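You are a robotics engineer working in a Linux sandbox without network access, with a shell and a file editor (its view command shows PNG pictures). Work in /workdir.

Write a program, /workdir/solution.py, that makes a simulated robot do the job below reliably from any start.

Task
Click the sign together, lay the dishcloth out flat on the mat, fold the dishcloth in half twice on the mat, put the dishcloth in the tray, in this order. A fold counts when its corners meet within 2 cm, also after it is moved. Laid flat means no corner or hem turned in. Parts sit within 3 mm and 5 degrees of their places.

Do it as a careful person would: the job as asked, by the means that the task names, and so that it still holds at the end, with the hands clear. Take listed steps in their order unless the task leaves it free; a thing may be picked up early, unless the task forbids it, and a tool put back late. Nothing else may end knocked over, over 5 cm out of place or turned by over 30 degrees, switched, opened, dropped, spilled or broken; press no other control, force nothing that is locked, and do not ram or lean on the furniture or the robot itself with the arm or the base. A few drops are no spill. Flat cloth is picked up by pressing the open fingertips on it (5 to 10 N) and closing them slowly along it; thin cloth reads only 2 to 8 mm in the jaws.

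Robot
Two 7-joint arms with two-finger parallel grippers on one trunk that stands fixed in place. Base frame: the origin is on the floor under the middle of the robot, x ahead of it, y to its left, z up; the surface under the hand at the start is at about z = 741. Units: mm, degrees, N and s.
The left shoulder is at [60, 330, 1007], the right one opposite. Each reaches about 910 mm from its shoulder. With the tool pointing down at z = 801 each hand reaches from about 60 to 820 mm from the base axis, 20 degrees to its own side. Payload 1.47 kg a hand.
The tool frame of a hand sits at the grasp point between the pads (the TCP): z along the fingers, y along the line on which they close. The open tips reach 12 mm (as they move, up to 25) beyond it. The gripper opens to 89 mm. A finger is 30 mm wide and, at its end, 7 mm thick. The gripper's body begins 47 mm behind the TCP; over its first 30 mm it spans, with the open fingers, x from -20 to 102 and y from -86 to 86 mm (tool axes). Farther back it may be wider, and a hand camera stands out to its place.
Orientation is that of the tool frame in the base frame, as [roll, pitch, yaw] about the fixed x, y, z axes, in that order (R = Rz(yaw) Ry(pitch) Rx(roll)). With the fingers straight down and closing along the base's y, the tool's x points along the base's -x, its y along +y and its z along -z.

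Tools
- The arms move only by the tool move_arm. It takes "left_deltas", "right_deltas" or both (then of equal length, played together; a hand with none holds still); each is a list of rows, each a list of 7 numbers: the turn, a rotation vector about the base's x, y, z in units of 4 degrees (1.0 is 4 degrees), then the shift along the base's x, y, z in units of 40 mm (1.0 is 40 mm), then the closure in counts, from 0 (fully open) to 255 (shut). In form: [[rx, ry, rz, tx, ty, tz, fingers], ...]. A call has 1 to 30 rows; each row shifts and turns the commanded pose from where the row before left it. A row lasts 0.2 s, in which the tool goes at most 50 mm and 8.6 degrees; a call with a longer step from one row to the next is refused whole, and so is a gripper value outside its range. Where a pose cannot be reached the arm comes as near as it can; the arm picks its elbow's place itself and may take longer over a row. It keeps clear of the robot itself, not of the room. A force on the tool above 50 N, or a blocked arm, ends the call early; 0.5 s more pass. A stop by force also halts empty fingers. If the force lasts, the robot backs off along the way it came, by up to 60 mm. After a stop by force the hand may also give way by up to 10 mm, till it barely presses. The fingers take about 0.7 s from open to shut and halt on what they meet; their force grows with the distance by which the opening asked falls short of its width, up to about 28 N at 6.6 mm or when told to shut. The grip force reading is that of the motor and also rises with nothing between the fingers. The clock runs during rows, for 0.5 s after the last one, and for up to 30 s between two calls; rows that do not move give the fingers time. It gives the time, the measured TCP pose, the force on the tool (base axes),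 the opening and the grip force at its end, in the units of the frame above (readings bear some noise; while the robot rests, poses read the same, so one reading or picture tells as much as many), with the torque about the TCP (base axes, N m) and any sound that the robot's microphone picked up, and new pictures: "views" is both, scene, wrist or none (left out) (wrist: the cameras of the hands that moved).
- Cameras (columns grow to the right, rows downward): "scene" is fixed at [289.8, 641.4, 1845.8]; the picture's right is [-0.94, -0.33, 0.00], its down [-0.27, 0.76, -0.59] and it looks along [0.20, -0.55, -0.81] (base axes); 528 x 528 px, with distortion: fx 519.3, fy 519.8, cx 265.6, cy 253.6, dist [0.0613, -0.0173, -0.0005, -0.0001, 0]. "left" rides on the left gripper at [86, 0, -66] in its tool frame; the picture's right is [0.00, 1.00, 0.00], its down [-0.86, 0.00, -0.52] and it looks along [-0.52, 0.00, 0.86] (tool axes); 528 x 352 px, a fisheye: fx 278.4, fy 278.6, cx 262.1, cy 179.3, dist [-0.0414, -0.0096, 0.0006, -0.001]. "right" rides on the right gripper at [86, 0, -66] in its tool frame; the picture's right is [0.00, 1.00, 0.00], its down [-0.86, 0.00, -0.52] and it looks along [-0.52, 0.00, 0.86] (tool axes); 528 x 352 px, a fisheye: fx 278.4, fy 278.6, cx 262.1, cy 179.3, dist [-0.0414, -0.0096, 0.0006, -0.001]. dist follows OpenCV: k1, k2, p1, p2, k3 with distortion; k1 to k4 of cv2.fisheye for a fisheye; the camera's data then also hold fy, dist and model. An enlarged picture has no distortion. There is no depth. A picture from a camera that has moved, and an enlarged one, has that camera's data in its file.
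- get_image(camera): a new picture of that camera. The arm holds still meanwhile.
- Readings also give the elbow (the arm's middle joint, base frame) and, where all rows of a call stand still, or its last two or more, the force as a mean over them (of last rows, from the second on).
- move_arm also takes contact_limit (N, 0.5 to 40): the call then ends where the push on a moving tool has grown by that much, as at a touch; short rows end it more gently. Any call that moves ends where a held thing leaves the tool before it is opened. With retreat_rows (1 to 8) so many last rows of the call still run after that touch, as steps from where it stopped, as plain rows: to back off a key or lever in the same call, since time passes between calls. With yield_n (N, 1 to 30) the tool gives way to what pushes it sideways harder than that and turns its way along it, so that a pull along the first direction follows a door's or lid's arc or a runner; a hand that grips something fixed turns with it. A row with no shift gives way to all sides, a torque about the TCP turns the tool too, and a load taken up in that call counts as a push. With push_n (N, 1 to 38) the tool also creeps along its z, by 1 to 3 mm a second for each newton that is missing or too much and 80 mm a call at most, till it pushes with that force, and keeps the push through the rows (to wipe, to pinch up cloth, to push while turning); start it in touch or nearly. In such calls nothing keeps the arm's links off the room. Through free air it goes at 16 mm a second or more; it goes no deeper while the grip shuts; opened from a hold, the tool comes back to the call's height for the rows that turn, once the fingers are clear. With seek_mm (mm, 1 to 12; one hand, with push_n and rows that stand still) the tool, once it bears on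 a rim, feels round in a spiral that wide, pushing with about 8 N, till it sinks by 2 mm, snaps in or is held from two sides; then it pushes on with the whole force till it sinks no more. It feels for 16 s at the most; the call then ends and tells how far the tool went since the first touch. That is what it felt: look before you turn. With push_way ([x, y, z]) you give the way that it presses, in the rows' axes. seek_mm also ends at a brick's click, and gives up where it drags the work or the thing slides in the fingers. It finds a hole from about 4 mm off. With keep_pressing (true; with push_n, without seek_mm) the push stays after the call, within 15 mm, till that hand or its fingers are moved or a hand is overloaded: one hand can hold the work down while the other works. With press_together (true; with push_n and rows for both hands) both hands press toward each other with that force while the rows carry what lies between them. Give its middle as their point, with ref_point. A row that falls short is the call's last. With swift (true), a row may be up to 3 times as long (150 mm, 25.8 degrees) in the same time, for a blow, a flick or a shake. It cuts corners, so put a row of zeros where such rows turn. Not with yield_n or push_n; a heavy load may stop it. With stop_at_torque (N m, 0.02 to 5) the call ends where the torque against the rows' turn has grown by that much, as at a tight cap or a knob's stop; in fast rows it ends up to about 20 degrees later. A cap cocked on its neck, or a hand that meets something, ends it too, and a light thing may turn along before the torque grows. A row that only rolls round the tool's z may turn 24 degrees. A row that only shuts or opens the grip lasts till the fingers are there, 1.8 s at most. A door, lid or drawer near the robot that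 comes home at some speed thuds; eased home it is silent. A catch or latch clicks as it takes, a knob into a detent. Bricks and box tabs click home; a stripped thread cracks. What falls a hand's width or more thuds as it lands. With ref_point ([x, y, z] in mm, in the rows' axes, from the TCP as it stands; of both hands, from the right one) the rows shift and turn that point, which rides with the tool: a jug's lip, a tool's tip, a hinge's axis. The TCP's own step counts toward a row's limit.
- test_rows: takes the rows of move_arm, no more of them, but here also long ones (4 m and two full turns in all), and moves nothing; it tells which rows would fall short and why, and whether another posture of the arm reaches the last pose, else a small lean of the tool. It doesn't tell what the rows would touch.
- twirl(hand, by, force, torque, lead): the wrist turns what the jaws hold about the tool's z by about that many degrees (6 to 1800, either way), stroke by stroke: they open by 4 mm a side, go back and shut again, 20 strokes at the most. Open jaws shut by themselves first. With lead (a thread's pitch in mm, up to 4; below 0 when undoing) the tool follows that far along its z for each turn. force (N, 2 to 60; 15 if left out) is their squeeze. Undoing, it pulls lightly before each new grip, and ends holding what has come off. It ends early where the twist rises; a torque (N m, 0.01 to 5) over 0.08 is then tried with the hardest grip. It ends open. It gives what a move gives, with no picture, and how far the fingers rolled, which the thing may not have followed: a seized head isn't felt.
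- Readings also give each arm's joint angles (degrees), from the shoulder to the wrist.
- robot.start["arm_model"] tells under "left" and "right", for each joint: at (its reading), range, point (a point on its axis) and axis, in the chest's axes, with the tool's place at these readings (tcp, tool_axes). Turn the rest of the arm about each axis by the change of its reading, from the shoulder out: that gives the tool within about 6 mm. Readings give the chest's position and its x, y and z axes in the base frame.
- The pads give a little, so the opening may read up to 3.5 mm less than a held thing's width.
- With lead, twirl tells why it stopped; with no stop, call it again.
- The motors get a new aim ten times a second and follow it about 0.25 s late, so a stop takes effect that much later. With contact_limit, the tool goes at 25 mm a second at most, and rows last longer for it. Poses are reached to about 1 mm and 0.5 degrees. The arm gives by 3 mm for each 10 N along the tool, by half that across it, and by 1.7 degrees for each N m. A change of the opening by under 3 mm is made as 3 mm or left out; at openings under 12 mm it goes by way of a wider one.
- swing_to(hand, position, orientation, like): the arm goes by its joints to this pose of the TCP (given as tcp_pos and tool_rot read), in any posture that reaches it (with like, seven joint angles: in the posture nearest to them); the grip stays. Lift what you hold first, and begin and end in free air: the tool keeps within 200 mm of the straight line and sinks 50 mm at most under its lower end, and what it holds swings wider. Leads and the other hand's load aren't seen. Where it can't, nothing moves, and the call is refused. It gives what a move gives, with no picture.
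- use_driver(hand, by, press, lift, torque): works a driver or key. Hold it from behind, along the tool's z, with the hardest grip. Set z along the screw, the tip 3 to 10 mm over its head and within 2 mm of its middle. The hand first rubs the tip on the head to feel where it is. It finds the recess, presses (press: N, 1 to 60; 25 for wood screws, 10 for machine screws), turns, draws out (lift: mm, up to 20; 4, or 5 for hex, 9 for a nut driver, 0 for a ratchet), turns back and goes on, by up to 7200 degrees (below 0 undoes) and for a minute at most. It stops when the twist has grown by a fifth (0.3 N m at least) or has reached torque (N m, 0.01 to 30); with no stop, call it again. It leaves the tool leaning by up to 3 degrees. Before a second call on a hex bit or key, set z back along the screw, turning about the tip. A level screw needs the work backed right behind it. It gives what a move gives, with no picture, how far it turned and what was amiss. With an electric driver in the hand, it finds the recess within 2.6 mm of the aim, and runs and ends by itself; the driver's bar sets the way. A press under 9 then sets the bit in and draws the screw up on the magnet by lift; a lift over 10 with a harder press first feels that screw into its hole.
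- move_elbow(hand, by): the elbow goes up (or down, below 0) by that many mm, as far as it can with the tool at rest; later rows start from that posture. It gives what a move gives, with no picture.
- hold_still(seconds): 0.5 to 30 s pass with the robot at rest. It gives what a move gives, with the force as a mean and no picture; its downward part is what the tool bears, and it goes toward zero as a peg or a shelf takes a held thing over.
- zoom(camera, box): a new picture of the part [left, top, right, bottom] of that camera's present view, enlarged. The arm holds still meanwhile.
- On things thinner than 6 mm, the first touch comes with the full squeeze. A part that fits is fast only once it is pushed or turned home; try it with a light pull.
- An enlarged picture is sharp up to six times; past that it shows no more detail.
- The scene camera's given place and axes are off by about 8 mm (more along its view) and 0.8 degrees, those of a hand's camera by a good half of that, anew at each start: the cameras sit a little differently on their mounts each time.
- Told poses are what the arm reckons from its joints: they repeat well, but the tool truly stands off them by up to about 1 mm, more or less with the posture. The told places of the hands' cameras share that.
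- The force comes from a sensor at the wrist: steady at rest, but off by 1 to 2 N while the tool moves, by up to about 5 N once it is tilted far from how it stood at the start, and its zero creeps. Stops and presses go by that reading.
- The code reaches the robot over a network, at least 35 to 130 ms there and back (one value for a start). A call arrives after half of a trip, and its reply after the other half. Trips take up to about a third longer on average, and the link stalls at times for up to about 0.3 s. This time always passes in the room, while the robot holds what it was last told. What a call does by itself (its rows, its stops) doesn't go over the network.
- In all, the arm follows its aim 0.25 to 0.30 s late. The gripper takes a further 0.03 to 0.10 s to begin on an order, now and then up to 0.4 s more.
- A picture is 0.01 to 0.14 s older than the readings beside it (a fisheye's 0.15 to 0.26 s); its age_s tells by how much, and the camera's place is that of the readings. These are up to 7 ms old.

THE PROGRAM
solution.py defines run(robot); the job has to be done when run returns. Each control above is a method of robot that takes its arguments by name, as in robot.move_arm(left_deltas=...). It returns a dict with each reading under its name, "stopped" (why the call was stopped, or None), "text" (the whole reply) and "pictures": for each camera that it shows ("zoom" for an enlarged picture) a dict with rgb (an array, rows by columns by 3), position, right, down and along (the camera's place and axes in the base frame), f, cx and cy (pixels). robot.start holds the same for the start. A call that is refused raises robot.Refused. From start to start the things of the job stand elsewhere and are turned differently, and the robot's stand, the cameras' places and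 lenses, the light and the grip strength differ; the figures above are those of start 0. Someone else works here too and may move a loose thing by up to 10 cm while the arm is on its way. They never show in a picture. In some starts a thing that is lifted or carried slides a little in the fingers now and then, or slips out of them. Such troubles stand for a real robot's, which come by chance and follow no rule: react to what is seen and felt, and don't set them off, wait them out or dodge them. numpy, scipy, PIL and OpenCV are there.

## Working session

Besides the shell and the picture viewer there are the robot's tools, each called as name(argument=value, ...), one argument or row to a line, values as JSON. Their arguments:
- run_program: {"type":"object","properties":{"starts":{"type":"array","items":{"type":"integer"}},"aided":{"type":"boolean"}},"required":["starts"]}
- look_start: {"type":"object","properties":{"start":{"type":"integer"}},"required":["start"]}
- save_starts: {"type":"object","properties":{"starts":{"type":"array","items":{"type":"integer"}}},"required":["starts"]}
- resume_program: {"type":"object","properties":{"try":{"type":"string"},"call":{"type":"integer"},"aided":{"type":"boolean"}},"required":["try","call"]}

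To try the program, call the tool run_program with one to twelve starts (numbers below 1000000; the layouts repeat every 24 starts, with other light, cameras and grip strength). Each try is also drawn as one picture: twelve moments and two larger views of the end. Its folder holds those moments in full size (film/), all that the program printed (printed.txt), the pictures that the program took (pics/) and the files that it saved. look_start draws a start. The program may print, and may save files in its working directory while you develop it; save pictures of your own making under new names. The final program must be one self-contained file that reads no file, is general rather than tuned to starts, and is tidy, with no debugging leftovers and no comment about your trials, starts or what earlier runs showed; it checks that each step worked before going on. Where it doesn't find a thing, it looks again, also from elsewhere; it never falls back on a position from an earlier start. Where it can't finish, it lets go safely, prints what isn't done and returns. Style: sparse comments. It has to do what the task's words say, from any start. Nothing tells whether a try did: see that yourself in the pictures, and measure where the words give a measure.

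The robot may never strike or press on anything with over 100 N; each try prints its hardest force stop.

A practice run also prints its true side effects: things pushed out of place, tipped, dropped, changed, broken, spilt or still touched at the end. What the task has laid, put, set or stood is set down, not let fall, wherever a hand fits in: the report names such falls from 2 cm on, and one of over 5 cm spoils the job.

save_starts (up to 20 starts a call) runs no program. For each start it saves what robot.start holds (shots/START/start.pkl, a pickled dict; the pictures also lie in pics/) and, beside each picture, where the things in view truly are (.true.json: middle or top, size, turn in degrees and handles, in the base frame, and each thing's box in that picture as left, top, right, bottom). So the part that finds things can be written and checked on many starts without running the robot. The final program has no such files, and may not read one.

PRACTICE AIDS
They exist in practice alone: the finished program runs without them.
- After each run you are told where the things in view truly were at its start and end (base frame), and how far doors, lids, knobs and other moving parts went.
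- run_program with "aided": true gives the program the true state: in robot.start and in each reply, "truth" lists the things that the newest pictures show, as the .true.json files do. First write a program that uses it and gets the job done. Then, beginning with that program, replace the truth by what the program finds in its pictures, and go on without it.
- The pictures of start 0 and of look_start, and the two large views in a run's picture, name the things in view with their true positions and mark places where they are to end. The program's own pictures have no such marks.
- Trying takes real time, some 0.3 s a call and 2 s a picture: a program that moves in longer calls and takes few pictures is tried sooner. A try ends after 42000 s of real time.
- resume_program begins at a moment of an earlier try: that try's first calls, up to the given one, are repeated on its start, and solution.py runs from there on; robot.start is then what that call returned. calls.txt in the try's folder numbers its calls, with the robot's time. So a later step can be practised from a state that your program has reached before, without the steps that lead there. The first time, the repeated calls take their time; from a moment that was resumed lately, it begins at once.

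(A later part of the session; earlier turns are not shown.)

```bash
cd /workdir && cat src/i_fold.py && cat src/dbg.py && cat dev/e44.py dev/e45.py
```

```text
# ---------------------------------------------------------------- folding

def held_still(hands, rows, opening=None):
    return [[(None, None, opening)] * rows for _ in hands]


def fold_lengthwise(rig, cloth):
    """Pinches both ends of the middle line, lifts the cloth till it hangs double and lays it down toward the robot."""
    ends = (cloth.corners[1] + cloth.corners[2]) / 2, (cloth.corners[0] + cloth.corners[3]) / 2
    along = unit(ends[0] - ends[1])
    near = np.cross(Z, along)
    travel = 136 + (ends[0] + ends[1] - 2 * rig.mat[0]) / 2 @ -near
    back = travel - 276
    lift = [(0, 151 * t) for t in ramp(12)] + [(back * (1 - cos(180 * t)) / 2, 151) for t in ramp(12)] + [(back, 151)] * 3
    lay = polyline([(back, 151), (back + 20, 141), (back + 160, 101), (back + 251, 4)], 16)
    choices = []
    for hand, end in zip(rig.hands, ends):
        p = end - along * hand.sign * 22 + Z * tip(50)
        choices.append(stances(hand, [[(p + near * d + Z * z, tool(bearing(along) + spin)) for d, z in [(0, 0), *lift, *lay]]
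                                      for spin in (0, 180)], 50))
    hands = approach(best_pair(*choices), 50)
    closing = [(None, None, 50)] * 5 + [(None, None, 50 * (1 - t)) for t in ramp(8)] + [(None, None, 0)] * 2
    together(hands, [closing, closing], push_n=6)
    dbg('pinch', [float(hand.width) for hand in hands])
    starts = [hand.aim_p for hand in hands]
    for path in (lift, lay):
        together(hands, [[(p + near * d + Z * z, None, None) for d, z in path] for p in starts])
    together(hands, [[(hand.aim_p + near * w / 2, None, w) for w in (10, 20, 30, 40, 50, 50)] for hand in hands])
    rise(hands)


def scoop(stance, outward, bite, thickness, force=11, dt=2.5):
    """Takes all layers at an edge: one finger holds them down while the other, bearing on the mat, sweeps them up."""
    hand, opening, (p, R), axis = stance.hand, bite + 8, stance.track[0], np.cross(outward, Z)
    roll = np.degrees(thickness / (opening + 7))
    approach([stance], opening)
    hand.play(hand.line(R=turn(axis, -roll) @ R) + [(None, None, None)] * 3)
    idle, unloaded = hand.torque, hand.force
    for _ in range(4):
        together([hand], [[(None, turn(axis, -roll) @ R, None)] * 6], push_n=force)
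        load = hand.force - unloaded
        lever = (1000 * (hand.torque - idle) @ axis - tip(opening) * load @ outward) / max(load[2], 3)
        dbg2('lever %.1f roll %.2f' % (lever, roll), hand.p)
        if abs(lever - 5) < 4:
            break
        roll += (5 - lever) / 29
    start = hand.aim_p
    sweep = [(start - outward * opening / 2 * t, turn(axis, -roll - dt * t) @ R, opening * (1 - t)) for t in ramp(10)]
    together([hand], [sweep + [(None, None, 0)] * 6], push_n=force)
    dbg('scoop', float(hand.width))
    hand.move(hand.aim_p + Z * 30 - outward * 3, R, step=8)


def fold_across(rig, strip):
    """Scoops up the left end, draws the strip straight and turns that end over onto the other."""
    c = CFG
    hand, along, far = rig.left, strip.R[:, 0], -strip.R[:, 1]
    side = strip.edge(1, -1, 170) + c['a']
    edge = strip.point((strip.edge(0, 1, side, 25), side))
    p = edge - along * (c['d'] / 2 - 4) + Z * tip(c['d'] + 8)
    choices = stances(hand, [[(p + along * d + Z * 2, tool(bearing(far) + spin)) for d in (0, 130, -230)] for spin in (0, 180)], 40)
    scoop(choices[0], along, c['d'], 2.0)
    R = hand.aim_R
    hand.move(hand.aim_p + along * c['drag'] + Z * 10, step=14)
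    peek(rig, 'dragged')
    C = corners_true(rig); C = C[np.argsort(C[:, 1])[:2]]
    begin = hand.aim_p + R[:, 2] * 25
    end = at(C.mean(0), MAT + c['rel']) - far * c['a1'] + along * c['d1']
    axis, arc = np.cross(along, Z), []
    for t in ramp(28):
        leaning = turn(axis, c['t1'] * t) @ R
        arc.append((begin + (end - begin) * (1 - cos(180 * t)) / 2 + Z * c['H'] * sin(180 * t) - leaning[:, 2] * 25, leaning, None))
    together([hand], [arc])
    peek(rig, 'turned')
    start = hand.aim_p
    release = [(start + (Z * sin(c['t1']) - along) * w / 2, None, w) for w in (12, 20, 30, 40, 50, 60, 70, 70)]
    together([hand], [release + [(release[-1][0] - along * d + Z * z, None, None) for d, z in ((8, 1), (16, 3), (24, 8), (30, 16), (35, 30))]])
    rise([hand])


def put_away(rig, quarter):
    """Scoops up the cloth by its last crease and lays it into the tray, drawing its free end over the rim."""
    c = CFG
    hand, tray, outward = rig.right, rig.fixtures["tray"][0], quarter.R[:, 0]
    side = quarter.edge(1, -1, 60) + c['ta']
    edge = quarter.point((quarter.edge(0, 1, side, 25), side))
    p, floor, ahead = edge - outward * (c['td'] / 2 - 4) + Z * (tip(c['td'] + 8) + 2), at(tray.centre, 744), tray.R[:, 0]
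    hang = 215 - c['td']
    path = polyline([(-235, hang + 75), (-235, hang + 35), (-150, hang + 30), (-90, hang - 25), (c['end'], c['trel'])], 14)
    tracks = [[(p, tool(bearing(outward) + spin))] * 15 + [(floor + ahead * d + Z * (z + 25), tool(bearing(ahead) + spin)) for d, z in path]
              for spin in (90, -90)]
    stance = stances(hand, tracks, c['td'] + 8)[0]
    scoop(stance, outward, c['td'], c['th'], c['tF'], c['tdt'])
    start = hand.aim_p
    dbg('up', float(hand.width))
    together([hand], [[(start + Z * z - outward * d, None, None) for d, z in polyline([(0, 0), (40, hang + 10)], 16)]])
    dbg('hang', float(hand.width)); peek(rig, 'hang')
    hand.move(*stance.track[15], step=22, rest=4)
    peek(rig, 'over')
    together([hand], [[(p, R, None) for p, R in stance.track[16:]]])
    peek(rig, 'laid'); dzoom(hand, hand.p - Z * 20, 250)
    start = hand.aim_p
    together([hand], [[(start + ahead * w / 4, None, w) for w in c['td'] * np.array([0.4, 0.6, 0.8, 1, 1.2, 1.4, 1.4]).clip(0, 80 / c['td'])]])
    rise([hand])

# ======== development only
import pickle, time
np.set_printoptions(precision=2, suppress=True, linewidth=200)
LOG = []; CAP=600; VERBOSE=False
_call = Rig.call
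def _logged(self, control, **a):
    if len(LOG)>CAP: raise Hopeless("call cap")
    r = _call(self, control, **a); LOG.append(r); return r
Rig.call = _logged
def show(h, tag=''):
    r = h.rig.reading; s = h.side
    extra = ' / '.join(l for l in r['text'].split('\n') if l and not l.startswith(('left_', 'right_', 'chest', 'time', 'left joints', 'right joints')))
    print(tag, '#%d' % len(LOG), 't', r['time'], s[0], r[s + '_tcp_pos'], r[s + '_tool_rot'], 'F', r[s + '_ft_force'], 'T', r[s + '_wrist_torque'], 'w', r[s + '_gripper_width'], 'q', np.round(r[s + '_joint angles']).astype(int).tolist(), extra)
def truth(rig, name, say=True):
    for r in LOG[::-1] + [rig.robot.start]:
        t = [t for t in r.get('truth') or [] if t['name'] == name]
        if t:
            if say: print('  T', name, [(k.get('centre', k.get('top')), k.get('yaw'), k.get('tilt'), k.get('foot_top_z')) for k in t])
            return t
def dzoom(h, P, size):
    p, R = h.p, h.R
    Q = np.array([[0, 1, 0], [-.8567, 0, -.5158], [-.5158, 0, .8567]]) @ (R.T @ (P - p) - [86, 0, -66])
    r = np.hypot(Q[0], Q[1]) + 1e-9; th = np.arctan2(r, Q[2]); d = th * (1 - .0414 * th ** 2)
    u = 278 * d * Q[:2] / r + [264, 176]; hw = min(174, size / 2 / norm(Q) * 278); u = np.clip(u, hw, [528 - hw, 352 - hw])
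    return h.rig.call('zoom', camera=h.side, box=[int(u[0] - hw), int(u[1] - hw), int(u[0] + hw), int(u[1] + hw)])['pictures']['zoom']
def dlook(P, yaw, elev, dist):
    R = tool(yaw, 90 - elev + 31)
    return np.array(P) - R @ [-.5158, 0, .8567] * dist - R @ [86, 0, -66], R
def nextcfg():
    L = open('/workdir/dev/cfgs.txt').read().strip().split('\n'); open('/workdir/dev/cfgs.txt', 'w').write('\n'.join(L[1:]) + '\n'); print('CFG', L[0]); return eval('dict(%s)' % L[0])
def true_part(t):
    cls={'sign foot':Foot,'sign post':Post,'card frame':Frame,'offer card':Card,'header clip':Clip}[t['name']]
    R=turn(Z,t['yaw'])
    if cls is Post and t['tilt']>45: R=R@turn(Y,90)
    if cls is Card: R=R@turn(X,-t['tilt'])
    q=cls(np.zeros(3),R); q.place(np.array(t['centre'],float)-R[:,2]*q.height/2,R)
    if cls in (Foot,Frame) and q.p[2]<745: q.place(at(q.p,TABLE),R)
    return q
def true_scene(rig,T):
    M=np.array(T['mat'][0]['top']); F=at(M+[225,100,0],740)
    rig.parts=[Foot(F,turn(Z,-90))]+[true_part(t) for n in ('sign post','card frame','offer card','header clip') for t in T[n]]
    c=T['offer card'][0]; rig.fixtures['block']=[Box(at(np.array(c['centre'])-heading(c['yaw']+90)*1.5,TABLE+10),turn(Z,c['yaw']),(76,28,20))]
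    t=T['show tray'][0]; rig.fixtures['tray']=[Box(at(t['top'],771),turn(Z,t['yaw']),(275,407,63))]
    t=T['leaflet'][0] if 'leaflet' in T else dict(centre=F+[185,30,0],yaw=-90)
    c=np.array(t['centre'],float); R=turn(Z,t['yaw'])
    rig.fixtures['leaflet']=[Box(at(c,873)+R@[0,s*46,0],R@turn(X,s*19),(420,10,282)) for s in (1,-1)]
    return M
_measure=measure; SHOTS=[]; KEEP=False; MUTE=None
def measure(rig,part,views,*a,**k):
    p0,R0=part.centre,part.R; before=part.pose; s=_measure(rig,part,views,*a,**k)
    if KEEP: pickle.dump(dict(name=part.name,before=before,after=part.pose,held=bool(part.holder),a=a,k=k,screens=[(b.centre,b.R,b.half*2) for b in screens(rig,part)],views=[({**v.picture,'rgb':cv2.imencode('.png',v.picture['rgb'])[1]},v.p,v.R,v.width,v.mount) for v in views]),open('m%03d.pkl'%len(SHOTS),'wb'))
    if MUTE is not None: MUTE.append(s)
    else: (dbg if s<.62 or norm(part.centre-p0)>3.5 else dbg2)('  meas m%d'%len(SHOTS),part.name,'sup %.2f'%s,part.centre.round(1),'d',(part.centre-p0).round(1),turn_between(R0,part.R).round(1))
    for v in views:
        im=(255*(v.rgb/255)**.7).astype(np.uint8); pts=np.vstack([outline(v,placed(m.look()[0],*m.pose),screens(rig,m),2)[0] for m in rig.parts if m.stands_on(part)])
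        for u in v.project(pts): cv2.circle(im,tuple((u*8).round().astype(int).tolist()),11,(0,255,0),-1,shift=3)
        cv2.putText(im,'%d %s %.2f'%(len(LOG),part.name,s),(5,30),0,1,(255,0,255),2); cv2.imwrite('m%03d.jpg'%len(SHOTS),im[...,::-1]); SHOTS.append(0)
    return s
def all_truth(rig):
    T={}
    for r in [rig.robot.start]+LOG:
        for t in r.get('truth') or []: T.setdefault(t['name'],{})[tuple(np.round(np.array(t.get('centre',t.get('top')))/30)) if 'post' in t['name'] else 0]=t
    return {k:list(v.values()) for k,v in T.items()}

def dbg2(*a): print('#%d'%len(LOG),*a,file=open('log.txt','a'))
def dbg(*a): dbg2(*a); QUIET or print('#%d'%len(LOG),*a)
QUIET=False
_rec=recognise
def recognise(rig,part,eye):
    global MUTE
    MUTE=[]; ok=_rec(rig,part,eye); (dbg2 if ok else dbg)(' rec m%d'%len(SHOTS),part.name,ok,np.round(MUTE,2),part.centre.round()); MUTE=None
    return ok
def corners_true(rig,fresh=False):
    if fresh: rig.call('get_image',camera='scene')
    t=truth(rig,'dishcloth',False)
    return np.array(t[0]['own_corners']) if t else np.zeros((4,3))
def spread(C): return max(norm(a-c) for a in C for c in C)
def fmt(a): return str(np.round(a).astype(int).tolist()).replace(' ','')
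def report(rig,cloth,tag):
    C=corners_true(rig); M=rig.mat[0]
    err=[min((c[:2]-k[:2] for k in cloth.corners),key=norm) for c in C]
    dbg(tag,'match %.2f area %.2f'%(cloth.match,cloth.area/cloth.size.prod()),'yaw',cloth.yaw,'true',fmt(C-M),'err',fmt(err))
def keep(rig,name='state.pkl'):
    pickle.dump(dict(mat=rig.mat,low=rig.low,high=rig.high,fixtures={k:[(b.centre,b.R,b.half*2) for b in v] for k,v in rig.fixtures.items()},parts=[(q.name,q.pose) for q in rig.parts],mounts=[h.eye.mount for h in rig.hands]),open(name,'wb'))
def restore(robot,path):
    st=pickle.load(open(path,'rb')); rig=Rig(robot); rig.mat,rig.low,rig.high=st['mat'],st['low'],st['high']
    rig.fixtures={k:[Box(*b) for b in v] for k,v in st['fixtures'].items()}
    rig.parts=[{'foot':Foot,'post':Post,'frame':Frame,'card':Card,'clip':Clip}[n](*pose) for n,pose in st['parts']]
    for h,m in zip(rig.hands,st['mounts']): h.eye.mount,h.eye.calibrated=m,True
    return rig
def fake_sign(rig):
    f=rig.all(Foot)[0]; rig.fixtures['sign']=[Box(f.p+Z*85,f.R,(96,22,170))]
CFG=dict(ta=60,td=50,th=4.5,tF=11,tdt=0,end=60,trel=12,a=55,d=32,drag=130,rel=14,a1=49,d1=45,t1=15,H=125)
def peek(rig,tag,zoom=None):
    C=corners_true(rig,True); dbg(tag,fmt(C-rig.mat[0]),'spread %.0f'%spread(C) if spread(C)<100 else '')
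    return C
def uncover(rig): dbg('UNCOVER')
def run(robot):
    global QUIET; QUIET=True
    rig=Rig(robot); survey(rig); fake_sign(rig); keep(rig); QUIET=False
    try:
        cloth=lay_out(rig); dbg('FLAT'); fold_lengthwise(rig,cloth)
        strip=see_cloth(rig,rig.mat[0]-X*65,HALF); report(rig,strip,'strip')
        fold_across(rig,strip)
        q=see_cloth(rig,rig.mat[0]-X*65,QUARTER); report(rig,q,'quarter'); peek(rig,'done')
    except (Failed,Hopeless) as why: print('FAILED',why)
    for h in rig.hands: h.park()
    dbg('end')
def uncover(rig): pass
def run(robot):
    CFG.update(nextcfg()); rig=restore(robot,'/workdir/runs/%s/state.pkl'%CFG['run'])
    q=see_cloth(rig,rig.mat[0]-X*65,QUARTER); peek(rig,'start')
    put_away(rig,q)
    h=rig.right; t=rig.fixtures['tray'][0]; R=tool(0,31); h.grip(89); h.go(h.eye.pose(t.centre,R,300,10),R); h.eye.zoom(at(t.centre,745),330)
    peek(rig,'done')
```

```bash
cd /workdir && cat src/b_view.py src/e_chart.py
```

```text
# ---------------------------------------------------------------- cameras

class View:
    """A hand camera's picture; the mount is a turn and a shift that correct the told camera, in tool axes."""

    def __init__(self, picture, p, R, width, mount=np.zeros(6)):
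        self.picture, self.p, self.R, self.width = picture, p, R, float(width)
        self.rgb = picture["rgb"].astype(np.float32)
        self.size = np.array(self.rgb.shape[1::-1])
        self.focal = np.array([picture["f"], picture.get("fy", picture["f"])])
        self.middle = np.array([picture["cx"], picture["cy"]])
        self.fisheye = picture["dist"] if picture.get("model") == "fisheye" else None
        self.mounted(mount)

    def mounted(self, mount):
        self.mount = mount
        twist = Rotation.from_rotvec(self.R @ mount[3:], degrees=True).as_matrix()
        self.origin = self.picture["position"] + self.R @ mount[:3]
        self.axes = np.array([self.picture[k] for k in ("right", "down", "along")]) @ twist.T
        return self

    def project(self, points):
        q = (points - self.origin) @ self.axes.T
        if self.fisheye is None:
            return q[..., :2] / np.maximum(q[..., 2:], 1) * self.focal + self.middle
        r = norm(q[..., :2])[..., None] + 1e-9
        angle = np.minimum(np.arctan2(r, q[..., 2:]), 1.4)
        return q[..., :2] / r * angle * np.polyval([*self.fisheye[::-1], 1], angle ** 2) * self.focal + self.middle

    def rays(self, pixels):
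        q = (np.asarray(pixels, float) - self.middle) / self.focal
        if self.fisheye is None:
            return unit(np.concatenate([q, np.ones_like(q[..., :1])], -1)) @ self.axes
        angle = r = norm(q)[..., None] + 1e-9
        for _ in range(6):
            angle = r / np.polyval([*self.fisheye[::-1], 1], angle ** 2)
        return np.concatenate([q / r * np.sin(angle), np.cos(angle)], -1) @ self.axes

    def onto(self, pixels, z):
        rays = self.rays(pixels)
        return self.origin + rays * (z - self.origin[2]) / np.minimum(rays[..., 2:], -1e-3)


class Eye:
    def __init__(self, hand):
        self.hand, self.mount, self.calibrated = hand, np.zeros(6), False
        start = hand.rig.robot.start
        first = start["pictures"].get(hand.side) or hand.rig.call("get_image", camera=hand.side)["pictures"][hand.side]
        self.lens = View(first, hand.p, hand.R, hand.width)
        self.place = hand.R.T @ (first["position"] - hand.p)
        self.axis = hand.R.T @ first["along"]

    def view(self, picture):
        return View(picture, self.hand.p, self.hand.R, self.hand.width, self.mount)

    def wide(self):
        self.hand.rig.settle()
        return self.view(self.hand.rig.call("get_image", camera=self.hand.side)["pictures"][self.hand.side])

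    def zoom(self, point, size):
        """An enlarged picture about this many millimetres across."""
        hand, lens = self.hand, self.lens.mounted(self.mount)
        hand.rig.settle()
        point = lens.p + lens.R @ hand.R.T @ (point - hand.p)
        half = np.clip(np.arctan(size / 2 / norm(point - lens.origin)) * lens.focal[0], 30, lens.size[1] / 2 - 1)
        middle = np.clip(lens.project(point), half, lens.size - half)
        box = [int(v) for v in (*(middle - half), *(middle + half))]
        return self.view(hand.rig.call("zoom", camera=hand.side, box=box)["pictures"]["zoom"])

    def pose(self, point, R, distance, pitch=0.0):
        """Where the TCP has to be to see the point at this distance, so many degrees above the picture's middle."""
        return point - R @ (turn(Y, pitch) @ self.axis * distance + self.place)

    def vantages(self, point, azimuths, tilts, distances, pitch=12.0, alone=False):
        """Reachable, clear poses (p, R, q, strain) from which the point is seen."""
        hand = self.hand
        poses = [(self.pose(point, tool(azimuth, tilt), distance, pitch), tool(azimuth, tilt))
                 for azimuth in azimuths for tilt in tilts for distance in distances]
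        q, strain = hand.chain.postures(*map(np.array, zip(*poses)))
        clear = hand.room(q, 89, alone=alone) > 12
        return [(*pose, q[i], strain[i]) for i, pose in enumerate(poses) if clear[i] and strain[i] < 9]


# ---------------------------------------------------------------- finding things

# Ranges of log R/G, log B/G and log G, each less the table's own.
SHADES = {
    "table": ((-0.09, 0.06), (-0.10, 0.20), (-1.2, 0.5)),
    "mat": ((0.04, 0.135), (-0.32, -0.19), (-0.3, 0.55)),
    "tray": ((-0.12, 0.055), (-0.45, -0.17), (0.2, 2)),
    "paper": ((0.11, 0.25), (-0.30, -0.12), (0.05, 2)),
    "black": ((0.08, 0.26), (-0.25, -0.09), (-1.5, -0.1)),
    "steel": ((0.09, 0.24), (-0.225, -0.08), (0.0, 2)),
    "red": ((0.62, 3), (-0.45, 0.05), (-1.5, 0.3)),
    "yellow": ((0.1, 0.55), (-3, -0.58), (-1, 2)),
    "brown": ((0.27, 0.62), (-0.95, -0.37), (-0.9, 0.6)),
    "cloth": ((0.145, 3), (-0.37, -0.19), (-1.3, 2)),
}
CELL = 2.0
KIT = ((Foot, 1), (Card, 1), (Clip, 1), (Frame, 1), (Post, 2))
OUTLOOKS = {"left": ((430, 400), (640, 420), (640, 140)), "right": ((640, -60), (640, -350), (440, -130))}


def shades(view):
    """The picture's colours less those of the table, which is the bluest large thing in it."""
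    r, g, b = np.log(cv2.GaussianBlur(view.rgb, (0, 0), 0.9) + 4).transpose(2, 0, 1)
    colours = np.stack([r - g, b - g, g], -1)
    lit = colours[g > np.percentile(g, 90) - 1.3]
    blueness = lit[:, 1] - lit[:, 0]
    mode = np.percentile(blueness, 96)
    for _ in range(3):
        mode = np.median(blueness[np.abs(blueness - mode) < 0.08])
    return colours - np.median(lit[np.abs(blueness - mode) < 0.08], 0)


def grown(mask, mm):
    """The mask grown by so many millimetres, or shrunk if below zero."""
    if mm < 0:
        return ~grown(~mask, -mm)
    return cv2.distanceTransform(np.uint8(~mask), cv2.DIST_L2, 5) <= mm / CELL


def largest(mask):
    _, labels, stats, _ = cv2.connectedComponentsWithStats(np.uint8(mask))
    return labels == 1 + stats[1:, 4].argmax() if len(stats) > 1 else mask


def footprint(pieces, half):
    mask = np.zeros((2 * half + 1, 2 * half + 1), np.uint8)
    for piece in pieces:
        cv2.fillConvexPoly(mask, cv2.convexHull(np.int32((piece[:, 1::-1] / CELL + half) * 16)), 1, shift=4)
    return mask > 0


def share(layer, mask):
    """The mean of a layer under a mask, for each place of the mask."""
    return cv2.filter2D(layer, -1, np.float32(mask) / mask.sum(), borderType=cv2.BORDER_CONSTANT)


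class Chart:
    """The table seen from above, put together from wide pictures."""

    def __init__(self, views, low=(130, -720), high=(1030, 800)):
        self.views = views
        self.grid = np.stack(np.meshgrid(*(np.arange(a, a + (b - a) // (4 * CELL) * 4 * CELL - 1, CELL) for a, b in zip(low[:2], high[:2])), indexing="ij"), -1)
        self.colours = [shades(view) for view in views]
        self.free = [~own_hand(view, 5 if view.mount.any() else 16) & (colours[..., 2] > -1.7)
                     for view, colours in zip(views, self.colours)]

    def cover(self, pieces, margin=5):
        """Leaves out whatever these pieces account for."""
        self.free = [free & ~stencil(view, pieces, margin) for view, free in zip(self.views, self.free)]

    def layer(self, shade, z):
        """For each cell at this height, how far the pictures show this shade there; steep views count most."""
        coarse = cv2.resize(self.grid, None, fx=0.25, fy=0.25)
        points = np.dstack([coarse, np.full(coarse.shape[:2], z)])
        low, high = np.transpose(SHADES[shade])
        shown, seen = 0, 0.02
        for view, colours, free in zip(self.views, self.colours, self.free):
            pixels, weight = (cv2.resize(np.float32(values), self.grid.shape[1::-1])
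                              for values in (view.project(points), unit(view.origin - points)[..., 2] ** 6))
            match = ((colours > low) & (colours < high)).all(-1) & free
            both = cv2.remap(np.float32(np.dstack([match, free])), pixels, None, cv2.INTER_LINEAR)
            shown, seen = shown + both[..., 0] * weight, seen + both[..., 1] * weight
        return shown / seen

    def best(self, score, yaws):
        """The best value, place and yaw of a map that is made for each yaw."""
        found = []
        for yaw in yaws:
            values = score(turn(Z, yaw))
            cell = np.unravel_index(values.argmax(), values.shape)
            found.append((values[cell], at(self.grid[cell], TABLE), yaw))
        return max(found, key=lambda way: way[0])

    def slab(self, evidence, size, yaws):
        piece = block((-size[0] / 2, size[0] / 2), (-size[1] / 2, size[1] / 2), (0,))

        def score(R):
            return share(evidence, footprint([piece @ R.T], int(norm(piece[0]) / CELL) + 2))

        return self.best(score, self.best(score, yaws)[2] + np.arange(-2, 2.1, 0.5))

    def find(self, kind, allowed):
        found = [(self.spot(kind, R, allowed), handicap) for R, handicap in kind.lies]
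        return max(found, key=lambda way: way[0][0] - way[1])[0]

    def spot(self, kind, R, allowed):
        """Score and pose of the likeliest part of this kind that lies in orientation R, at any yaw."""
        model = kind(Z * 0, R)
        pieces = placed(model.solid, -model.centre, R)
        floor, top = np.vstack(pieces)[:, 2].min(), np.vstack(pieces)[:, 2].max()
        cuts = [(self.layer(kind.shade, round(TABLE + kind.raised + (top - floor) * level)),
                 [piece * kind.core for piece in pieces if piece[:, 2].min() <= floor + (top - floor) * level <= piece[:, 2].max()])
                for level in kind.levels]
        clutter = 0.5 * self.layer("cloth", 741) + self.layer("brown", 750) if kind is Post else 0

        def score(spin):
            masks = [footprint(placed(cut, 0, spin), 44) for _, cut in cuts]
            around = grown(masks[0], 20) & ~grown(masks[0], 10)
            inside = np.mean([share(layer, mask) for (layer, _), mask in zip(cuts, masks)], 0)
            return (inside - share(0.7 * cuts[0][0] + clutter, around)) * allowed

        value, p, yaw = self.best(score, range(0, 360 if kind is Frame else 180, 10))
        return value, (p + Z * (kind.raised - floor) - turn(Z, yaw) @ model.centre, turn(Z, yaw) @ R)


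def look_over(rig, shift=0):
    """Wide pictures of the whole table, each with the camera that took it."""
    views = {}
    for hand in rig.hands:
        hand.other.park()
        hand.grip(89)
        for place in OUTLOOKS[hand.side]:
            place = at(place, TABLE) + shift * Y - abs(shift) * X
            R = tool(0 if place[0] > 560 else hand.outward(place), 31)
            hand.go(hand.eye.pose(place, R, 390), R)
            views[hand.eye.wide()] = hand.eye
    return views


def find_furniture(rig, chart):
    """Places the table's edges, the mat, the leaflet and the carton."""
    table, paper = chart.layer("table", 741), chart.layer("paper", 741)
    rig.low, rig.high = np.percentile(chart.grid[grown(grown(table > 0.5, -8), 8)], (0.05, 99.95), axis=0)
    sure, p, yaw = chart.slab(chart.layer("mat", 741) - table, (330, 460), range(-16, 17, 4))
    rig.mat = at(p, MAT), yaw

    def foot_line(R):
        bands = ([block((0, 24), (-210, 210), (0,))], [block((-20, 0), (-210, 210), (0,))],
                 [block((0, 24), (212 * s, 240 * s), (0,)) for s in (1, -1)])
        return sum(share(layer, footprint(placed(band, 0, R), 130)) for layer, band in zip((paper, table, table / 2), bands))

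    upright, p, yaw = chart.best(foot_line, range(-40, 41, 2))
    if sure < 0.5 or upright < 1.5:
        raise Failed("the mat and the leaflet are not in sight")
    R = turn(Z, yaw)
    rig.fixtures = {"leaflet": [Box(p + R @ (96 + 46 * s, 0, 133), R @ turn(Y, -19 * s), (12, 424, 284)) for s in (1, -1)]}
    brown = largest(grown(grown(chart.layer("brown", 810) > 0.5, -25), 25))
    if brown.any():
        middle, size, yaw = cv2.minAreaRect(np.float32(chart.grid[brown]))
        rig.fixtures["carton"] = [Box(at(middle, TABLE + 58), turn(Z, yaw), (*np.maximum(np.add(size, 30), 200), 116))]


def find_tray(rig, chart):
    evidence = chart.layer("tray", 803) - chart.layer("table", 803) - chart.layer("mat", 803)
    sure, p, yaw = chart.slab(evidence, (406, 274), range(-90, 90, 4))
    if sure < 0.35:
        raise Failed("the tray is not in sight")
    rig.fixtures["tray"] = [Box(p + Z * 32, turn(Z, yaw), (412, 280, 64))]


def mask_known(rig, chart, sought=None):
    """Covers all that is known in the pictures and returns the cells in which a part could be."""
    lettering = Box(rig.mat[0] - heading(rig.mat[1]) * 141, turn(Z, rig.mat[1]), (16, 120, 1))
    for view, free in zip(chart.views, chart.free):
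        ground = view.onto(np.indices(view.size).T, TABLE)[..., :2]
        free &= ((ground > rig.low + 10) & (ground < rig.high - 10)).all(-1)
    for box in itertools.chain([lettering], *(boxes for name, boxes in rig.fixtures.items()
                                              if name != "block" or type(sought) is not Card)):
        chart.cover([box.lattice()], 4)
    for part in rig.parts:
        if not part.stands_on(sought):
            chart.cover(part.pieces(), 2)
    allowed = ((chart.grid > rig.low + 25) & (chart.grid < rig.high - 25)).all(-1)
    return allowed & (rig.fixtures["leaflet"][0].distance(np.dstack([chart.grid, np.full(allowed.shape, TABLE)])) > 4)


def find_parts(rig, views):
    """Adds the parts that are not accounted for, leaving out places where a closer look has shown nothing."""
    chart = Chart(views, rig.low, rig.high)
    free = mask_known(rig, chart) * np.clip(1.25 - norm(chart.grid - rig.mat[0][:2]) / 1500, 0, 1)
    for kind, count in KIT:
        allowed = free.copy()
        for part in rig.doubted:
            allowed *= (norm(chart.grid - part.centre[:2]) > 30) | (type(part) is not kind)
        for _ in range(count - len(rig.all(kind))):
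            sure, pose = chart.find(kind, allowed)
            if sure > 0.33:
                rig.parts.append(kind(*pose))
                chart.cover(rig.parts[-1].pieces(), 6)


def settle_on(rig, part, views, reach):
    """Fits a part that rests on the table; returns the share of its outline that the pictures confirm."""
    lean, rise = 3 if part.name == "card" else 0, 0.3 if views[0].mount.any() else 5
    return measure(rig, part, views, (reach, reach, rise), (lean, 0, reach),
                   [r for r in (12, 8, 5, 3, 2, 1, 0.6) if r <= 1.5 * reach], turn(Z, bearing(part.R[:, 0])))


def recognise(rig, part, eye):
    """Searches for the part around its last place and measures it."""
    kind, before = type(part), part.pose
    chart = Chart([eye.wide()], part.centre - 170, part.centre + 170)
    nearness = np.clip(1.1 - norm(chart.grid - part.centre[:2]) / 400, 0, 1)
    sure, (p, R) = chart.find(kind, mask_known(rig, chart, part) * nearness)
    if sure < 0.25:
        return False
    sighting = kind(p, R @ turn(Z, 180) if kind is Foot and R[:, 0] @ part.R[:, 0] < 0 else R)
    view, fits = eye.zoom(sighting.centre, 170), []
    for guess in sighting.guesses():
        part.place(*guess)
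        fits.append((settle_on(rig, part, [view], 6), part.pose))
    support, pose = max(fits, key=lambda way: way[0])
    part.confirmed = support > (0.8 if kind is Post and sighting.upright else 0.63)
    part.place(*(pose if part.confirmed else before))
    if part.confirmed and kind is Card:
        rig.fixtures["block"] = [Box(at(part.p, TABLE + 10), turn(Z, bearing(part.R[:, 0])), (76, 28, 20))]
    return part.confirmed


def inspect(rig, part):
    """Looks at a part from close by, from several places if need be; tells whether it is there."""
    hands = sorted((hand for hand in rig.hands if not hand.held), key=lambda hand: norm(part.p - hand.chain.shoulder))
    tried = []
    for hand in hands:
        spots = hand.eye.vantages(part.centre, hand.outward(part.p) + np.arange(-70, 71, 35), (20, 35, 50), (250,), alone=True)

        def drawback(spot):
            ray = unit(part.centre - spot[0] - spot[1] @ hand.eye.place)
            return (spot[3] + 8 * (1 + ray[2]) + 12 * abs(abs(ray @ part.R[:, 1]) - part.facing)
                    + sum(max(0, 40 - norm(turn_between(R, spot[1]))) for R in tried) / 4)

        for _ in range(min(len(spots), 3 - len(tried))):
            spot = min(spots, key=drawback)
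            tried.append(spot[1])
            hand.other.park()
            hand.grip(89)
            hand.go(*spot[:3])
            if recognise(rig, part, hand.eye):
                return True
    return False


def take_stock(rig, views, kinds):
    """Finds parts in the wide pictures and keeps those of these kinds only if a closer look bears them out."""
    for _ in range(4):
        find_parts(rig, views)
        wrong = [part for kind in kinds for part in rig.all(kind) if not (part.host or part.confirmed or inspect(rig, part))]
        rig.doubted += wrong
        rig.parts = [part for part in rig.parts if part not in wrong]
        if not wrong:
            return


def survey(rig):
    """Charts the table and calibrates both cameras on the sign's foot."""
    views = {}
    for shift in (0, 60, -60):
        views.update(look_over(rig, shift))
        try:
            chart = Chart(list(views))
            find_furniture(rig, chart)
            find_tray(rig, chart)
            take_stock(rig, list(views), [Foot])
            for foot, hand in itertools.product(rig.all(Foot), rig.hands):
                if not hand.eye.calibrated:
                    calibrate(hand, foot)
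        except Failed as why:
            print(f"Looking again: {why}.")
        if all(hand.eye.calibrated for hand in rig.hands):
            break
        rig.parts, rig.doubted = [], []
    else:
        raise Failed("the things on the table were not found")
    chart = Chart([view.mounted(eye.mount) for view, eye in views.items()])
    find_furniture(rig, chart)
    find_tray(rig, chart)
    rig.parts = rig.all(Foot)
    take_stock(rig, chart.views, [kind for kind, _ in KIT])
```

```bash
cd /workdir && cat src/f_plan.py src/g_sign.py; cat tmp/lib.py
```

```text
# ---------------------------------------------------------------- choosing grips

HOVER = 50.0


def compose(pose, local):
    return pose[0] + pose[1] @ local[0], pose[1] @ local[1]


def opening_for(width):
    return float(np.clip(width + 15, 28, 89))


def effort(hand, grips, poses, part=None):
    """How hard each grip is in each pose, infinite if impossible: as the part is taken, or as the given part is held."""
    cost, free = np.full((len(grips), len(poses)), np.inf), []
    for (i, grip), (j, pose) in itertools.product(enumerate(grips), enumerate(poses)):
        p, R = compose(pose, grip.hold if part else grip.take)
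        if norm(p - 240 * R[:, 2] - hand.chain.shoulder) > 760 or R[2, 2] > -0.1:
            continue
        balls = hand.shape(p + np.outer((0, 0.4, 1), Z * HOVER), np.tile(R, (3, 1, 1)), opening_for(grip.width))
        above = balls[0, :, 2] - balls[0, :, 3] - TABLE
        gap = hand.rig.clearance(balls, [part], floor=False).min()
        if gap > 2 and above.min() > -1 and above[balls[0, :, 3] > 8].min() > 5:
            free.append((i, j, p, R, max(0, 6 - gap) / 2))
    if free:
        i, j, p, R, tight = map(np.array, zip(*free))
        q, strain = hand.chain.postures(p, R)
        strain = np.maximum(strain, hand.chain.solve(p + Z * HOVER, R, q, relax=0)[1])
        clear = hand.rig.clearance(hand.chain.links(q), [part]) > 10
        cost[i, j] = np.where((strain < 25) & clear, strain + tight, np.inf)
    return cost


def best_few(hand, grips, cost, count):
    order = np.argsort(cost)[:min(count, np.isfinite(cost).sum())]
    return hand, [grips[i] for i in order], np.array(cost)[order]


def cheapest(ways, poses, part):
    """For each pose, the (cost, hand, grip) that brings the part there best."""
    best = [(np.inf, None, None)] * len(poses)
    for hand, grips, cost in ways:
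        total = effort(hand, grips, poses, part) + cost[:, None]
        for j in range(len(poses) if grips else 0):
            if total[:, j].min() < best[j][0]:
                best[j] = total[:, j].min(), hand, grips[total[:, j].argmin()]
    return best


def plan(rig, part, seat, spot):
    """Hand, grip, pose and whether that is the seat; if not, it is a pose on the spot from which the seat is in reach."""
    seats = [(seat[0], seat[1] @ turn(Z, spin)) for spin in part.spins]
    grips = part.grips()
    costs = [(hand, effort(hand, grips, [part.pose])[:, 0] + [grip.drawback for grip in grips]) for hand in rig.hands]
    firm = [best_few(hand, grips, np.where([grip.firm for grip in grips], cost, np.inf), 20) for hand, cost in costs]
    plans = [(*way, pose, True) for way, pose in zip(cheapest(firm, seats, part), seats)]
    rests = part.rests(spot)
    if min(way[0] for way in plans) > 9 and rests:
        finals = [grip for grip in type(part)(*rests[0]).grips() if grip.firm and grip.drawback < 2]
        onward = [best_few(hand, finals, effort(hand, finals, seats, part).min(1) + [grip.drawback for grip in finals], 4)
                  for hand in rig.hands]
        first = cheapest([best_few(hand, grips, cost, 8) for hand, cost in costs], rests, part)
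        for (cost, hand, grip), then, pose in zip(first, cheapest(onward, rests, part), rests):
            plans.append((0.6 * (cost + then[0]) + 5, hand, grip, pose, False))
    best = min(plans, key=lambda way: way[0])
    if best[0] > 60:
        raise Failed(f"no hand can take the {part.name}")
    return best[1:]


# ---------------------------------------------------------------- handling the parts

SEATS = ((Post, Foot, (32, 0, 14)), (Post, Foot, (-32, 0, 14)), (Frame, Foot, (0, 0, 74)),
         (Card, Frame, (0, 0, 17)), (Clip, Card, (0, 0, 50)))


def locate(rig, kind):
    """A loose part of this kind; the table is searched again, and from under the cloth, if none is known."""
    for shift in (0, 60, -60, None):
        for part in sorted(rig.all(kind), key=lambda part: part.fumbled):
            if not part.host:
                if part.confirmed or inspect(rig, part):
                    return part
                rig.parts.remove(part)
        if shift is None:
            raise Hopeless(f"the {kind.__name__.lower()} was not found")
        if shift == 60 or not (shift or rig.dropped):
            uncover(rig)
        rig.doubted = []
        take_stock(rig, list(look_over(rig, shift)), [kind])


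def pick(hand, part, grip):
    p, R = compose(part.pose, grip.take)
    part.confirmed, part.fumbled = False, part.fumbled + 1
    hand.other.park()
    hand.grip(opening_for(grip.width))
    hand.go(p + Z * HOVER, R)
    if settle_on(hand.rig, part, [hand.eye.zoom(part.centre, 130)], 4) < (0.62 if part.fumbled == 1 else 0.42):
        raise Failed(f"the {part.name} has been moved")
    p, R = compose(part.pose, grip.take)
    hand.move(p + Z * 35, R, rest=1)
    hand.play(hand.line(p, step=5), contact_limit=5)
    if hand.p[2] < p[2] + 3:
        hand.grip(0)
    if not -4.5 < hand.width - grip.width < 2.5 or hand.width < 0.3:
        hand.grip(opening_for(grip.width))
        hand.move(hand.aim_p + Z * HOVER)
        raise Failed(f"the {part.name} was not gripped")
    R = hand.R @ grip.hold[1].T
    part.place(hand.p - R @ grip.hold[0], R, holder=hand)
    hand.held, hand.squeezed = part, float(hand.width)
    hand.move(hand.aim_p + Z * 18, step=4)
    hand.move(hand.aim_p + Z * (HOVER - 18), step=12)


def still_held(hand):
    if hand.width < hand.squeezed - min(2, hand.squeezed / 2):
        part, hand.held, hand.rig.dropped = hand.held, None, True
        hand.rig.parts.remove(part)
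        raise Failed(f"the {part.name} slipped out of the fingers")


def tool_for(hand, pose):
    """The pose of the tool that brings the held part to this pose."""
    p, R = hand.held.local
    return pose[0] - pose[1] @ R.T @ p, pose[1] @ R.T


def let_go(hand, pose, host=None):
    hand.grip(opening_for(hand.squeezed))
    part, hand.held = hand.held, None
    part.place(*pose, host=host)
    top = max(piece[:, 2].max() for piece in part.pieces())
    hand.move(at(hand.aim_p, max(hand.aim_p[2] + HOVER, top + 40)), step=12)


def set_down(hand, pose):
    p, R = tool_for(hand, pose)
    hand.go(p + Z * HOVER, R)
    still_held(hand)
    hand.move(p + Z * 14)
    hand.play(hand.line(p - Z * 3, step=3), contact_limit=2.5)
    let_go(hand, pose)


def watch(hand, point):
    """Brings the other camera to look at the point along this hand's closing line; returns the cameras that see it."""
    watcher = hand.other
    watcher.grip(89)
    spots = watcher.eye.vantages(point, watcher.outward(point) + np.arange(-60, 61, 20), (50, 65, 78), (270, 340), 8)
    arm = hand.body(hand.q[None], hand.width)[0]
    arm = arm[arm[:, 3] > 10]

    def drawback(spot):
        camera = spot[0] + spot[1] @ watcher.eye.place
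        line = np.linspace(camera, point, 12)[:-1, None]
        gap = (norm(line - arm[:, :3]) - arm[:, 3]).min()
        return (spot[3] + 12 * (1 - abs(unit(point - camera) @ hand.R[:, 1])) + max(0, 30 - gap) / 4
                + max(0, 45 - watcher.room(spot[2][None], 89)[0]) / 4)

    for spot in sorted(spots, key=drawback)[:3]:
        try:
            watcher.go(*spot[:3])
            return [hand.eye, watcher.eye]
        except Failed:
            continue
    return [hand.eye]


def sight_in(hand, eyes, foot, host):
    """Measures the held part and the sign with both cameras."""
    rig, part = hand.rig, hand.held
    views = [eye.zoom(part.centre, 140) for eye in eyes]
    if measure(rig, part, views, (4, 0.5, 4), (0.3, 4, 0.3), axes=hand.R) < 0.6:
        if measure(rig, part, views, (10, 0.5, 10), (0.5, 15, 0.5), (20, 16, 12, 8, 5, 3, 2, 1, 0.6), hand.R) < 0.42:
            raise Failed(f"the {part.name} is not seen in the fingers")
    views = [eye.zoom((foot.centre + host.centre) / 2, 170 + host.p[2] - TABLE) for eye in eyes]
    if settle_on(rig, foot, views, 6) < 0.35:
        raise Failed("the foot has been moved")
    if host is not foot:
        views = [eye.zoom(host.centre, 140) for eye in eyes]
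        measure(rig, host, views, (0.7, 0.7, 0.7), (0.7, 0.3, 0.5), (3, 2, 1, 0.6), host.R)


def click_in(hand, foot, host, seat):
    """Fits the held part into its seat, which is given in the host's frame."""
    part = hand.held
    p, R = tool_for(hand, compose(host.pose, seat))
    hand.other.park()
    hand.go(p + Z * HOVER, R)
    still_held(hand)
    eyes = watch(hand, (part.centre + compose(host.pose, seat)[0]) / 2)
    sight_in(hand, eyes, foot, host)
    pose = compose(host.pose, seat)
    p, R = tool_for(hand, pose)
    for along, across in ((0, 0), (0, 1), (0, -1), (1.3, 0), (-1.3, 0), (0, 2), (0, -2)):
        hand.home_in(p + host.R @ (along, across, 0) + Z * (part.travel + 5), R)
        zero = hand.force
        hand.play(hand.line(hand.aim_p - Z * (part.travel + 6), step=2), contact_limit=3)
        dbg(part.name, along, across, 'left', hand.p - p, hand.force)
        if hand.p[2] > p[2] + part.resists:
            bear_down(hand, zero, 6, p[2])
            dbg('  pushed', hand.p - p, hand.force)
        if hand.p[2] < p[2] + part.resists:
            break
    else:
        raise Failed(f"the {part.name} does not go in")
    home = bear_down(hand, zero, part.takes, p[2] - 5)
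    let_go(hand, pose, host)
    if not home:
        press_home(hand.rig, part)


def bear_down(hand, zero, limit, lowest):
    """Pushes straight down till a click is heard or the limit is reached, then eases off; tells whether it got so far.

    Under load the arm gives outward and pitches, which would jam the part; each step takes that back.
    """
    p, R, aim_R, home = hand.p, hand.R, hand.aim_R, False
    way = -Z - 0.27 * heading(hand.outward(p))
    for _ in range(20):
        sideways = at(0.3 * (hand.force - zero) + (p - hand.p) * (0.3 if hand.held else 1), 0)
        step = (hand.aim_p + min(3.5, limit / 3) * way + sideways, R @ hand.R.T @ hand.aim_R, None)
        stopped = hand.play([step, (None, None, None)])
        dbg2('     ', (hand.p - p).round(1), (hand.force - zero).round(1), stopped or '', 'snap' if 'snap' in hand.rig.reading['text'] else '')
        home = "snap" in hand.rig.reading["text"] or (hand.force - zero)[2] > limit
        if home or stopped or hand.p[2] < lowest:
            break
    hand.play(hand.line(hand.p, aim_R, rows=4))
    return home


def press_home(rig, part):
    """Presses on the part from above with the shut fingertips, or with their lower edge where the tool has to lean."""
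    top, lift, ways = part.p + part.R[:, 2] * part.crown, Z * (part.height - part.crown + 30), []
    tilts = np.repeat((0, 15, 30), 4)
    tools = np.array([tool(bearing(part.R[:, 0]) + spin, tilt) for spin, tilt in zip(itertools.cycle((0, 90, 180, 270)), tilts)])
    places = top - tools[:, :, 2] * tip(0) + tools[:, :, 0] * 14 * (tilts > 0)[:, None]
    for hand in rig.hands:
        q, strain = hand.chain.postures(places, tools)
        strain = np.maximum(strain, hand.chain.solve(places + lift, tools, q, relax=0)[1])
        cost = strain + tilts / 5 + 100 * (hand.room(q, 0, [other for other in rig.parts if other.host], alone=True) < 5)
        cost += 50 * (part.crown < part.height) * (np.abs(tools[:, :, 0] @ part.R[:, 0]) > 0.5) * (tilts > 0)
        ways.append((cost.min(), hand, places[cost.argmin()], tools[cost.argmin()]))
    _, hand, p, R = min(ways, key=lambda way: way[0])
    hand.other.park()
    hand.grip(0)
    hand.go(p + lift, R)
    hand.home_in(p + Z * 14, R)
    zero = hand.force
    hand.play(hand.line(hand.aim_p - Z * 17, step=3), contact_limit=3)
    dbg('press left', hand.p - p, hand.side, round(np.degrees(np.arccos(-R[2, 2]))))
    home = bear_down(hand, zero, 38, p[2] - 6)
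    hand.move(p + lift)
    return home


def proudness(rig, part):
    """How far a fitted part stands above its seat; None if it is not seen there."""
    foot, seat = rig.all(Foot)[0], part.local
    hands = sorted(rig.hands, key=lambda hand: norm(part.p - hand.chain.shoulder))
    for hand in hands:
        spots = hand.eye.vantages(part.centre, hand.outward(part.p) + np.arange(-40, 41, 20), (50, 65), (260,), alone=True)
        for spot in sorted(spots, key=lambda spot: spot[3] + 6 * abs(spot[1][:, 0] @ foot.R[:, 0]) - 4 * spot[1][2, 2])[:1]:
            hand.other.park()
            hand.grip(89)
            hand.go(*spot[:3])
            views = [hand.eye.zoom((part.centre + foot.centre) / 2, 150 + part.p[2] - TABLE)]
            rig.parts.remove(part)
            settle_on(rig, foot, views, 4)
            rig.parts.append(part)
            support = measure(rig, part, views, (0.7, 0.5, 5), (0.5, 1.5, 0.5), axes=part.R)
            proud, part.local = part.local[0][2] - seat[0][2], seat
            dbg('check', part.name, round(support, 2), round(proud, 1))
            if support > 0.5:
                return proud
    return None


def back_off(rig):
    """Takes both hands up and away from whatever they are close to."""
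    for hand in rig.hands:
        hand.aim_p, hand.aim_R = hand.p, hand.R
        if hand.held is None and hand.opening < 20:
            hand.grip(45)
        if hand.room(hand.q[None], hand.width, alone=True)[0] < 25:
            hand.play(hand.line(hand.p + Z * 60, step=12))


def free_spot(rig):
    spots = np.array([rig.mat[0] + (dx, dy, 0) for dx in (0, -70, 60) for dy in (-40, -130, 40)])
    return spots[np.minimum(rig.clearance(np.c_[spots, np.zeros(len(spots))][:, None], floor=False), 130).argmax()]


def make_sure(rig, part):
    """Looks at a fitted part and presses it home if it stands proud."""
    for _ in range(3):
        proud = proudness(rig, part)
        if proud is None:
            rig.parts.remove(part)
            rig.dropped = True
            raise Failed(f"the {part.name} is not in its place")
        if proud < 2:
            return
        press_home(rig, part)
    raise Hopeless(f"the {part.name} does not go home")


def mount(rig, kind, host, place):
    """Gets one part into its place on the host, picking up from wherever a failed attempt has left off."""
    foot, seat, troubles = rig.all(Foot)[0], (np.array(place, float), np.eye(3)), 0
    for _ in range(10):
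        hand = next((hand for hand in rig.hands if hand.held), None)
        fitted = [part for part in rig.all(kind) if part.host and norm(part.local[0] - place) < 10]
        try:
            if fitted:
                return make_sure(rig, fitted[0])
            if hand:
                still_held(hand)
                if not inspect(rig, foot):
                    raise Failed("the foot was not found")
                if troubles % 2 == 0 and hand.held.rests(foot.p):
                    put_aside(hand)
                    continue
            else:
                part = locate(rig, kind)
                hand, grip, pose, final = plan(rig, part, compose(host.pose, seat), free_spot(rig))
                dbg('PLAN', part.name, hand.side, final)
                pick(hand, part, grip)
                if not final:
                    set_down(hand, pose)
                    continue
                seat = seat[0], host.R.T @ pose[1]
            click_in(hand, foot, host, seat)
        except Failed as why:
            print(f"Trying again: {why}.")
            troubles += 1
            back_off(rig)
    raise Hopeless(f"the {kind.__name__.lower()} could not be fitted")


def put_aside(hand):
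    """Sets the held part down on the mat in the way that suits the arm best."""
    part = hand.held
    rests = part.rests(free_spot(hand.rig))
    rests += [(p, R @ turn(Z, spin)) for p, R in rests for spin in part.spins if type(part) is Post]
    hold = (-part.local[1].T @ part.local[0], part.local[1].T)
    hand.held = None
    cost = effort(hand, [Grip(hold, hold, hand.squeezed, True, 0)], rests, part)[0]
    hand.held = part
    if not np.isfinite(cost.min()):
        raise Failed(f"the {part.name} cannot be set down")
    hand.other.park()
    set_down(hand, rests[cost.argmin()])


def build_sign(rig):
    for kind, host, place in SEATS:
        mount(rig, kind, next(part for part in rig.all(host) if host is Foot or part.host), place)
import glob,pickle
exec(''.join(open(f).read() for f in sorted(glob.glob('/workdir/src/[a-z]_*.py')))+open('/workdir/src/dbg.py').read())
class Fake:
    def __init__(s,n): s.start=pickle.load(open(f'/workdir/shots/{n}/start.pkl','rb'))
def survey(n):
    d=glob.glob(f'/workdir/runs/04[45]_start{n+24}/out.pkl')[0]; o=pickle.load(open(d,'rb'))
    T={}
    for t in o.pop('truth'): T.setdefault(t['name'],[]).append(t)
    return {k:View(*v) for k,v in o.items()},T
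def save(name,ims,cols,W=1600):
    ims=[np.clip(i,0,255).astype(np.uint8) for i in ims]; ims=[cv2.cvtColor(i,cv2.COLOR_GRAY2RGB) if i.ndim==2 else i for i in ims]
    h=max(i.shape[0] for i in ims); w=max(i.shape[1] for i in ims); out=np.zeros((h*((len(ims)+cols-1)//cols),w*cols,3),np.uint8)
    for k,i in enumerate(ims): out[h*(k//cols):,w*(k%cols):][:i.shape[0],:i.shape[1]]=i
    if out.shape[1]>W: out=cv2.resize(out,(W,out.shape[0]*W//out.shape[1]),interpolation=cv2.INTER_AREA)
    cv2.imwrite('/workdir/tmp/'+name,out[...,::-1])
def closeups(n):
    o=pickle.load(open(f'/workdir/runs/046_start{n}/out.pkl','rb')); return {k:View(*v) for k,v in o.items()}
def overlay(v,pieces,hidden=None,g=.6,sp=1.5):
    im=(255*(v.rgb/255)**g).astype(np.uint8).copy()
    pts,nr=outline(v,pieces,hidden or [],sp)
    for u in v.project(pts): cv2.circle(im,tuple((u*8).round().astype(int).tolist()),9,(255,255,0),-1,shift=3)
    return im
def dark(v): return -np.log(cv2.GaussianBlur(v.rgb[...,2],(0,0),.8)+12)
import json
def picview(f,mount,width=89):
    j=json.load(open(f[:-3]+'json')); pic={k:(np.array(v) if not isinstance(v,str) else v) for k,v in j.items()}; pic['rgb']=cv2.imread(f)[...,::-1]
    A=np.array([j[k] for k in ('right','down','along')]); R=A.T@np.array([[0,1,0],[-cos(31.1),0,-sin(31.1)],[-sin(31.1),0,cos(31.1)]])
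    return View(pic,pic['position']-R@[86,0,-66],R,width,np.array(mount))
def unpack(t):
    pic=dict(t[0]); pic['rgb']=cv2.imdecode(pic['rgb'],1); return View(pic,*t[1:])
KINDS={'foot':Foot,'post':Post,'frame':Frame,'card':Card,'clip':Clip}
def dataset(pat='runs/06[01]_start*/data.pkl'):
    for f in sorted(glob.glob(pat)):
        o=pickle.load(open(f,'rb')); rig=Rig(Fake(0)); st=o['state']; rig.mat,rig.low,rig.high=st['mat'],st['low'],st['high']
        rig.fixtures={k:[Box(*b) for b in v] for k,v in st['fixtures'].items()}
        rig.parts=[KINDS[n](*pose) for n,pose in st['parts'] if n!='post']+[true_part(t) for t in o['truth'].get('sign post',[])]
        yield int(f.split('start')[1].split('/')[0]),rig,o
```

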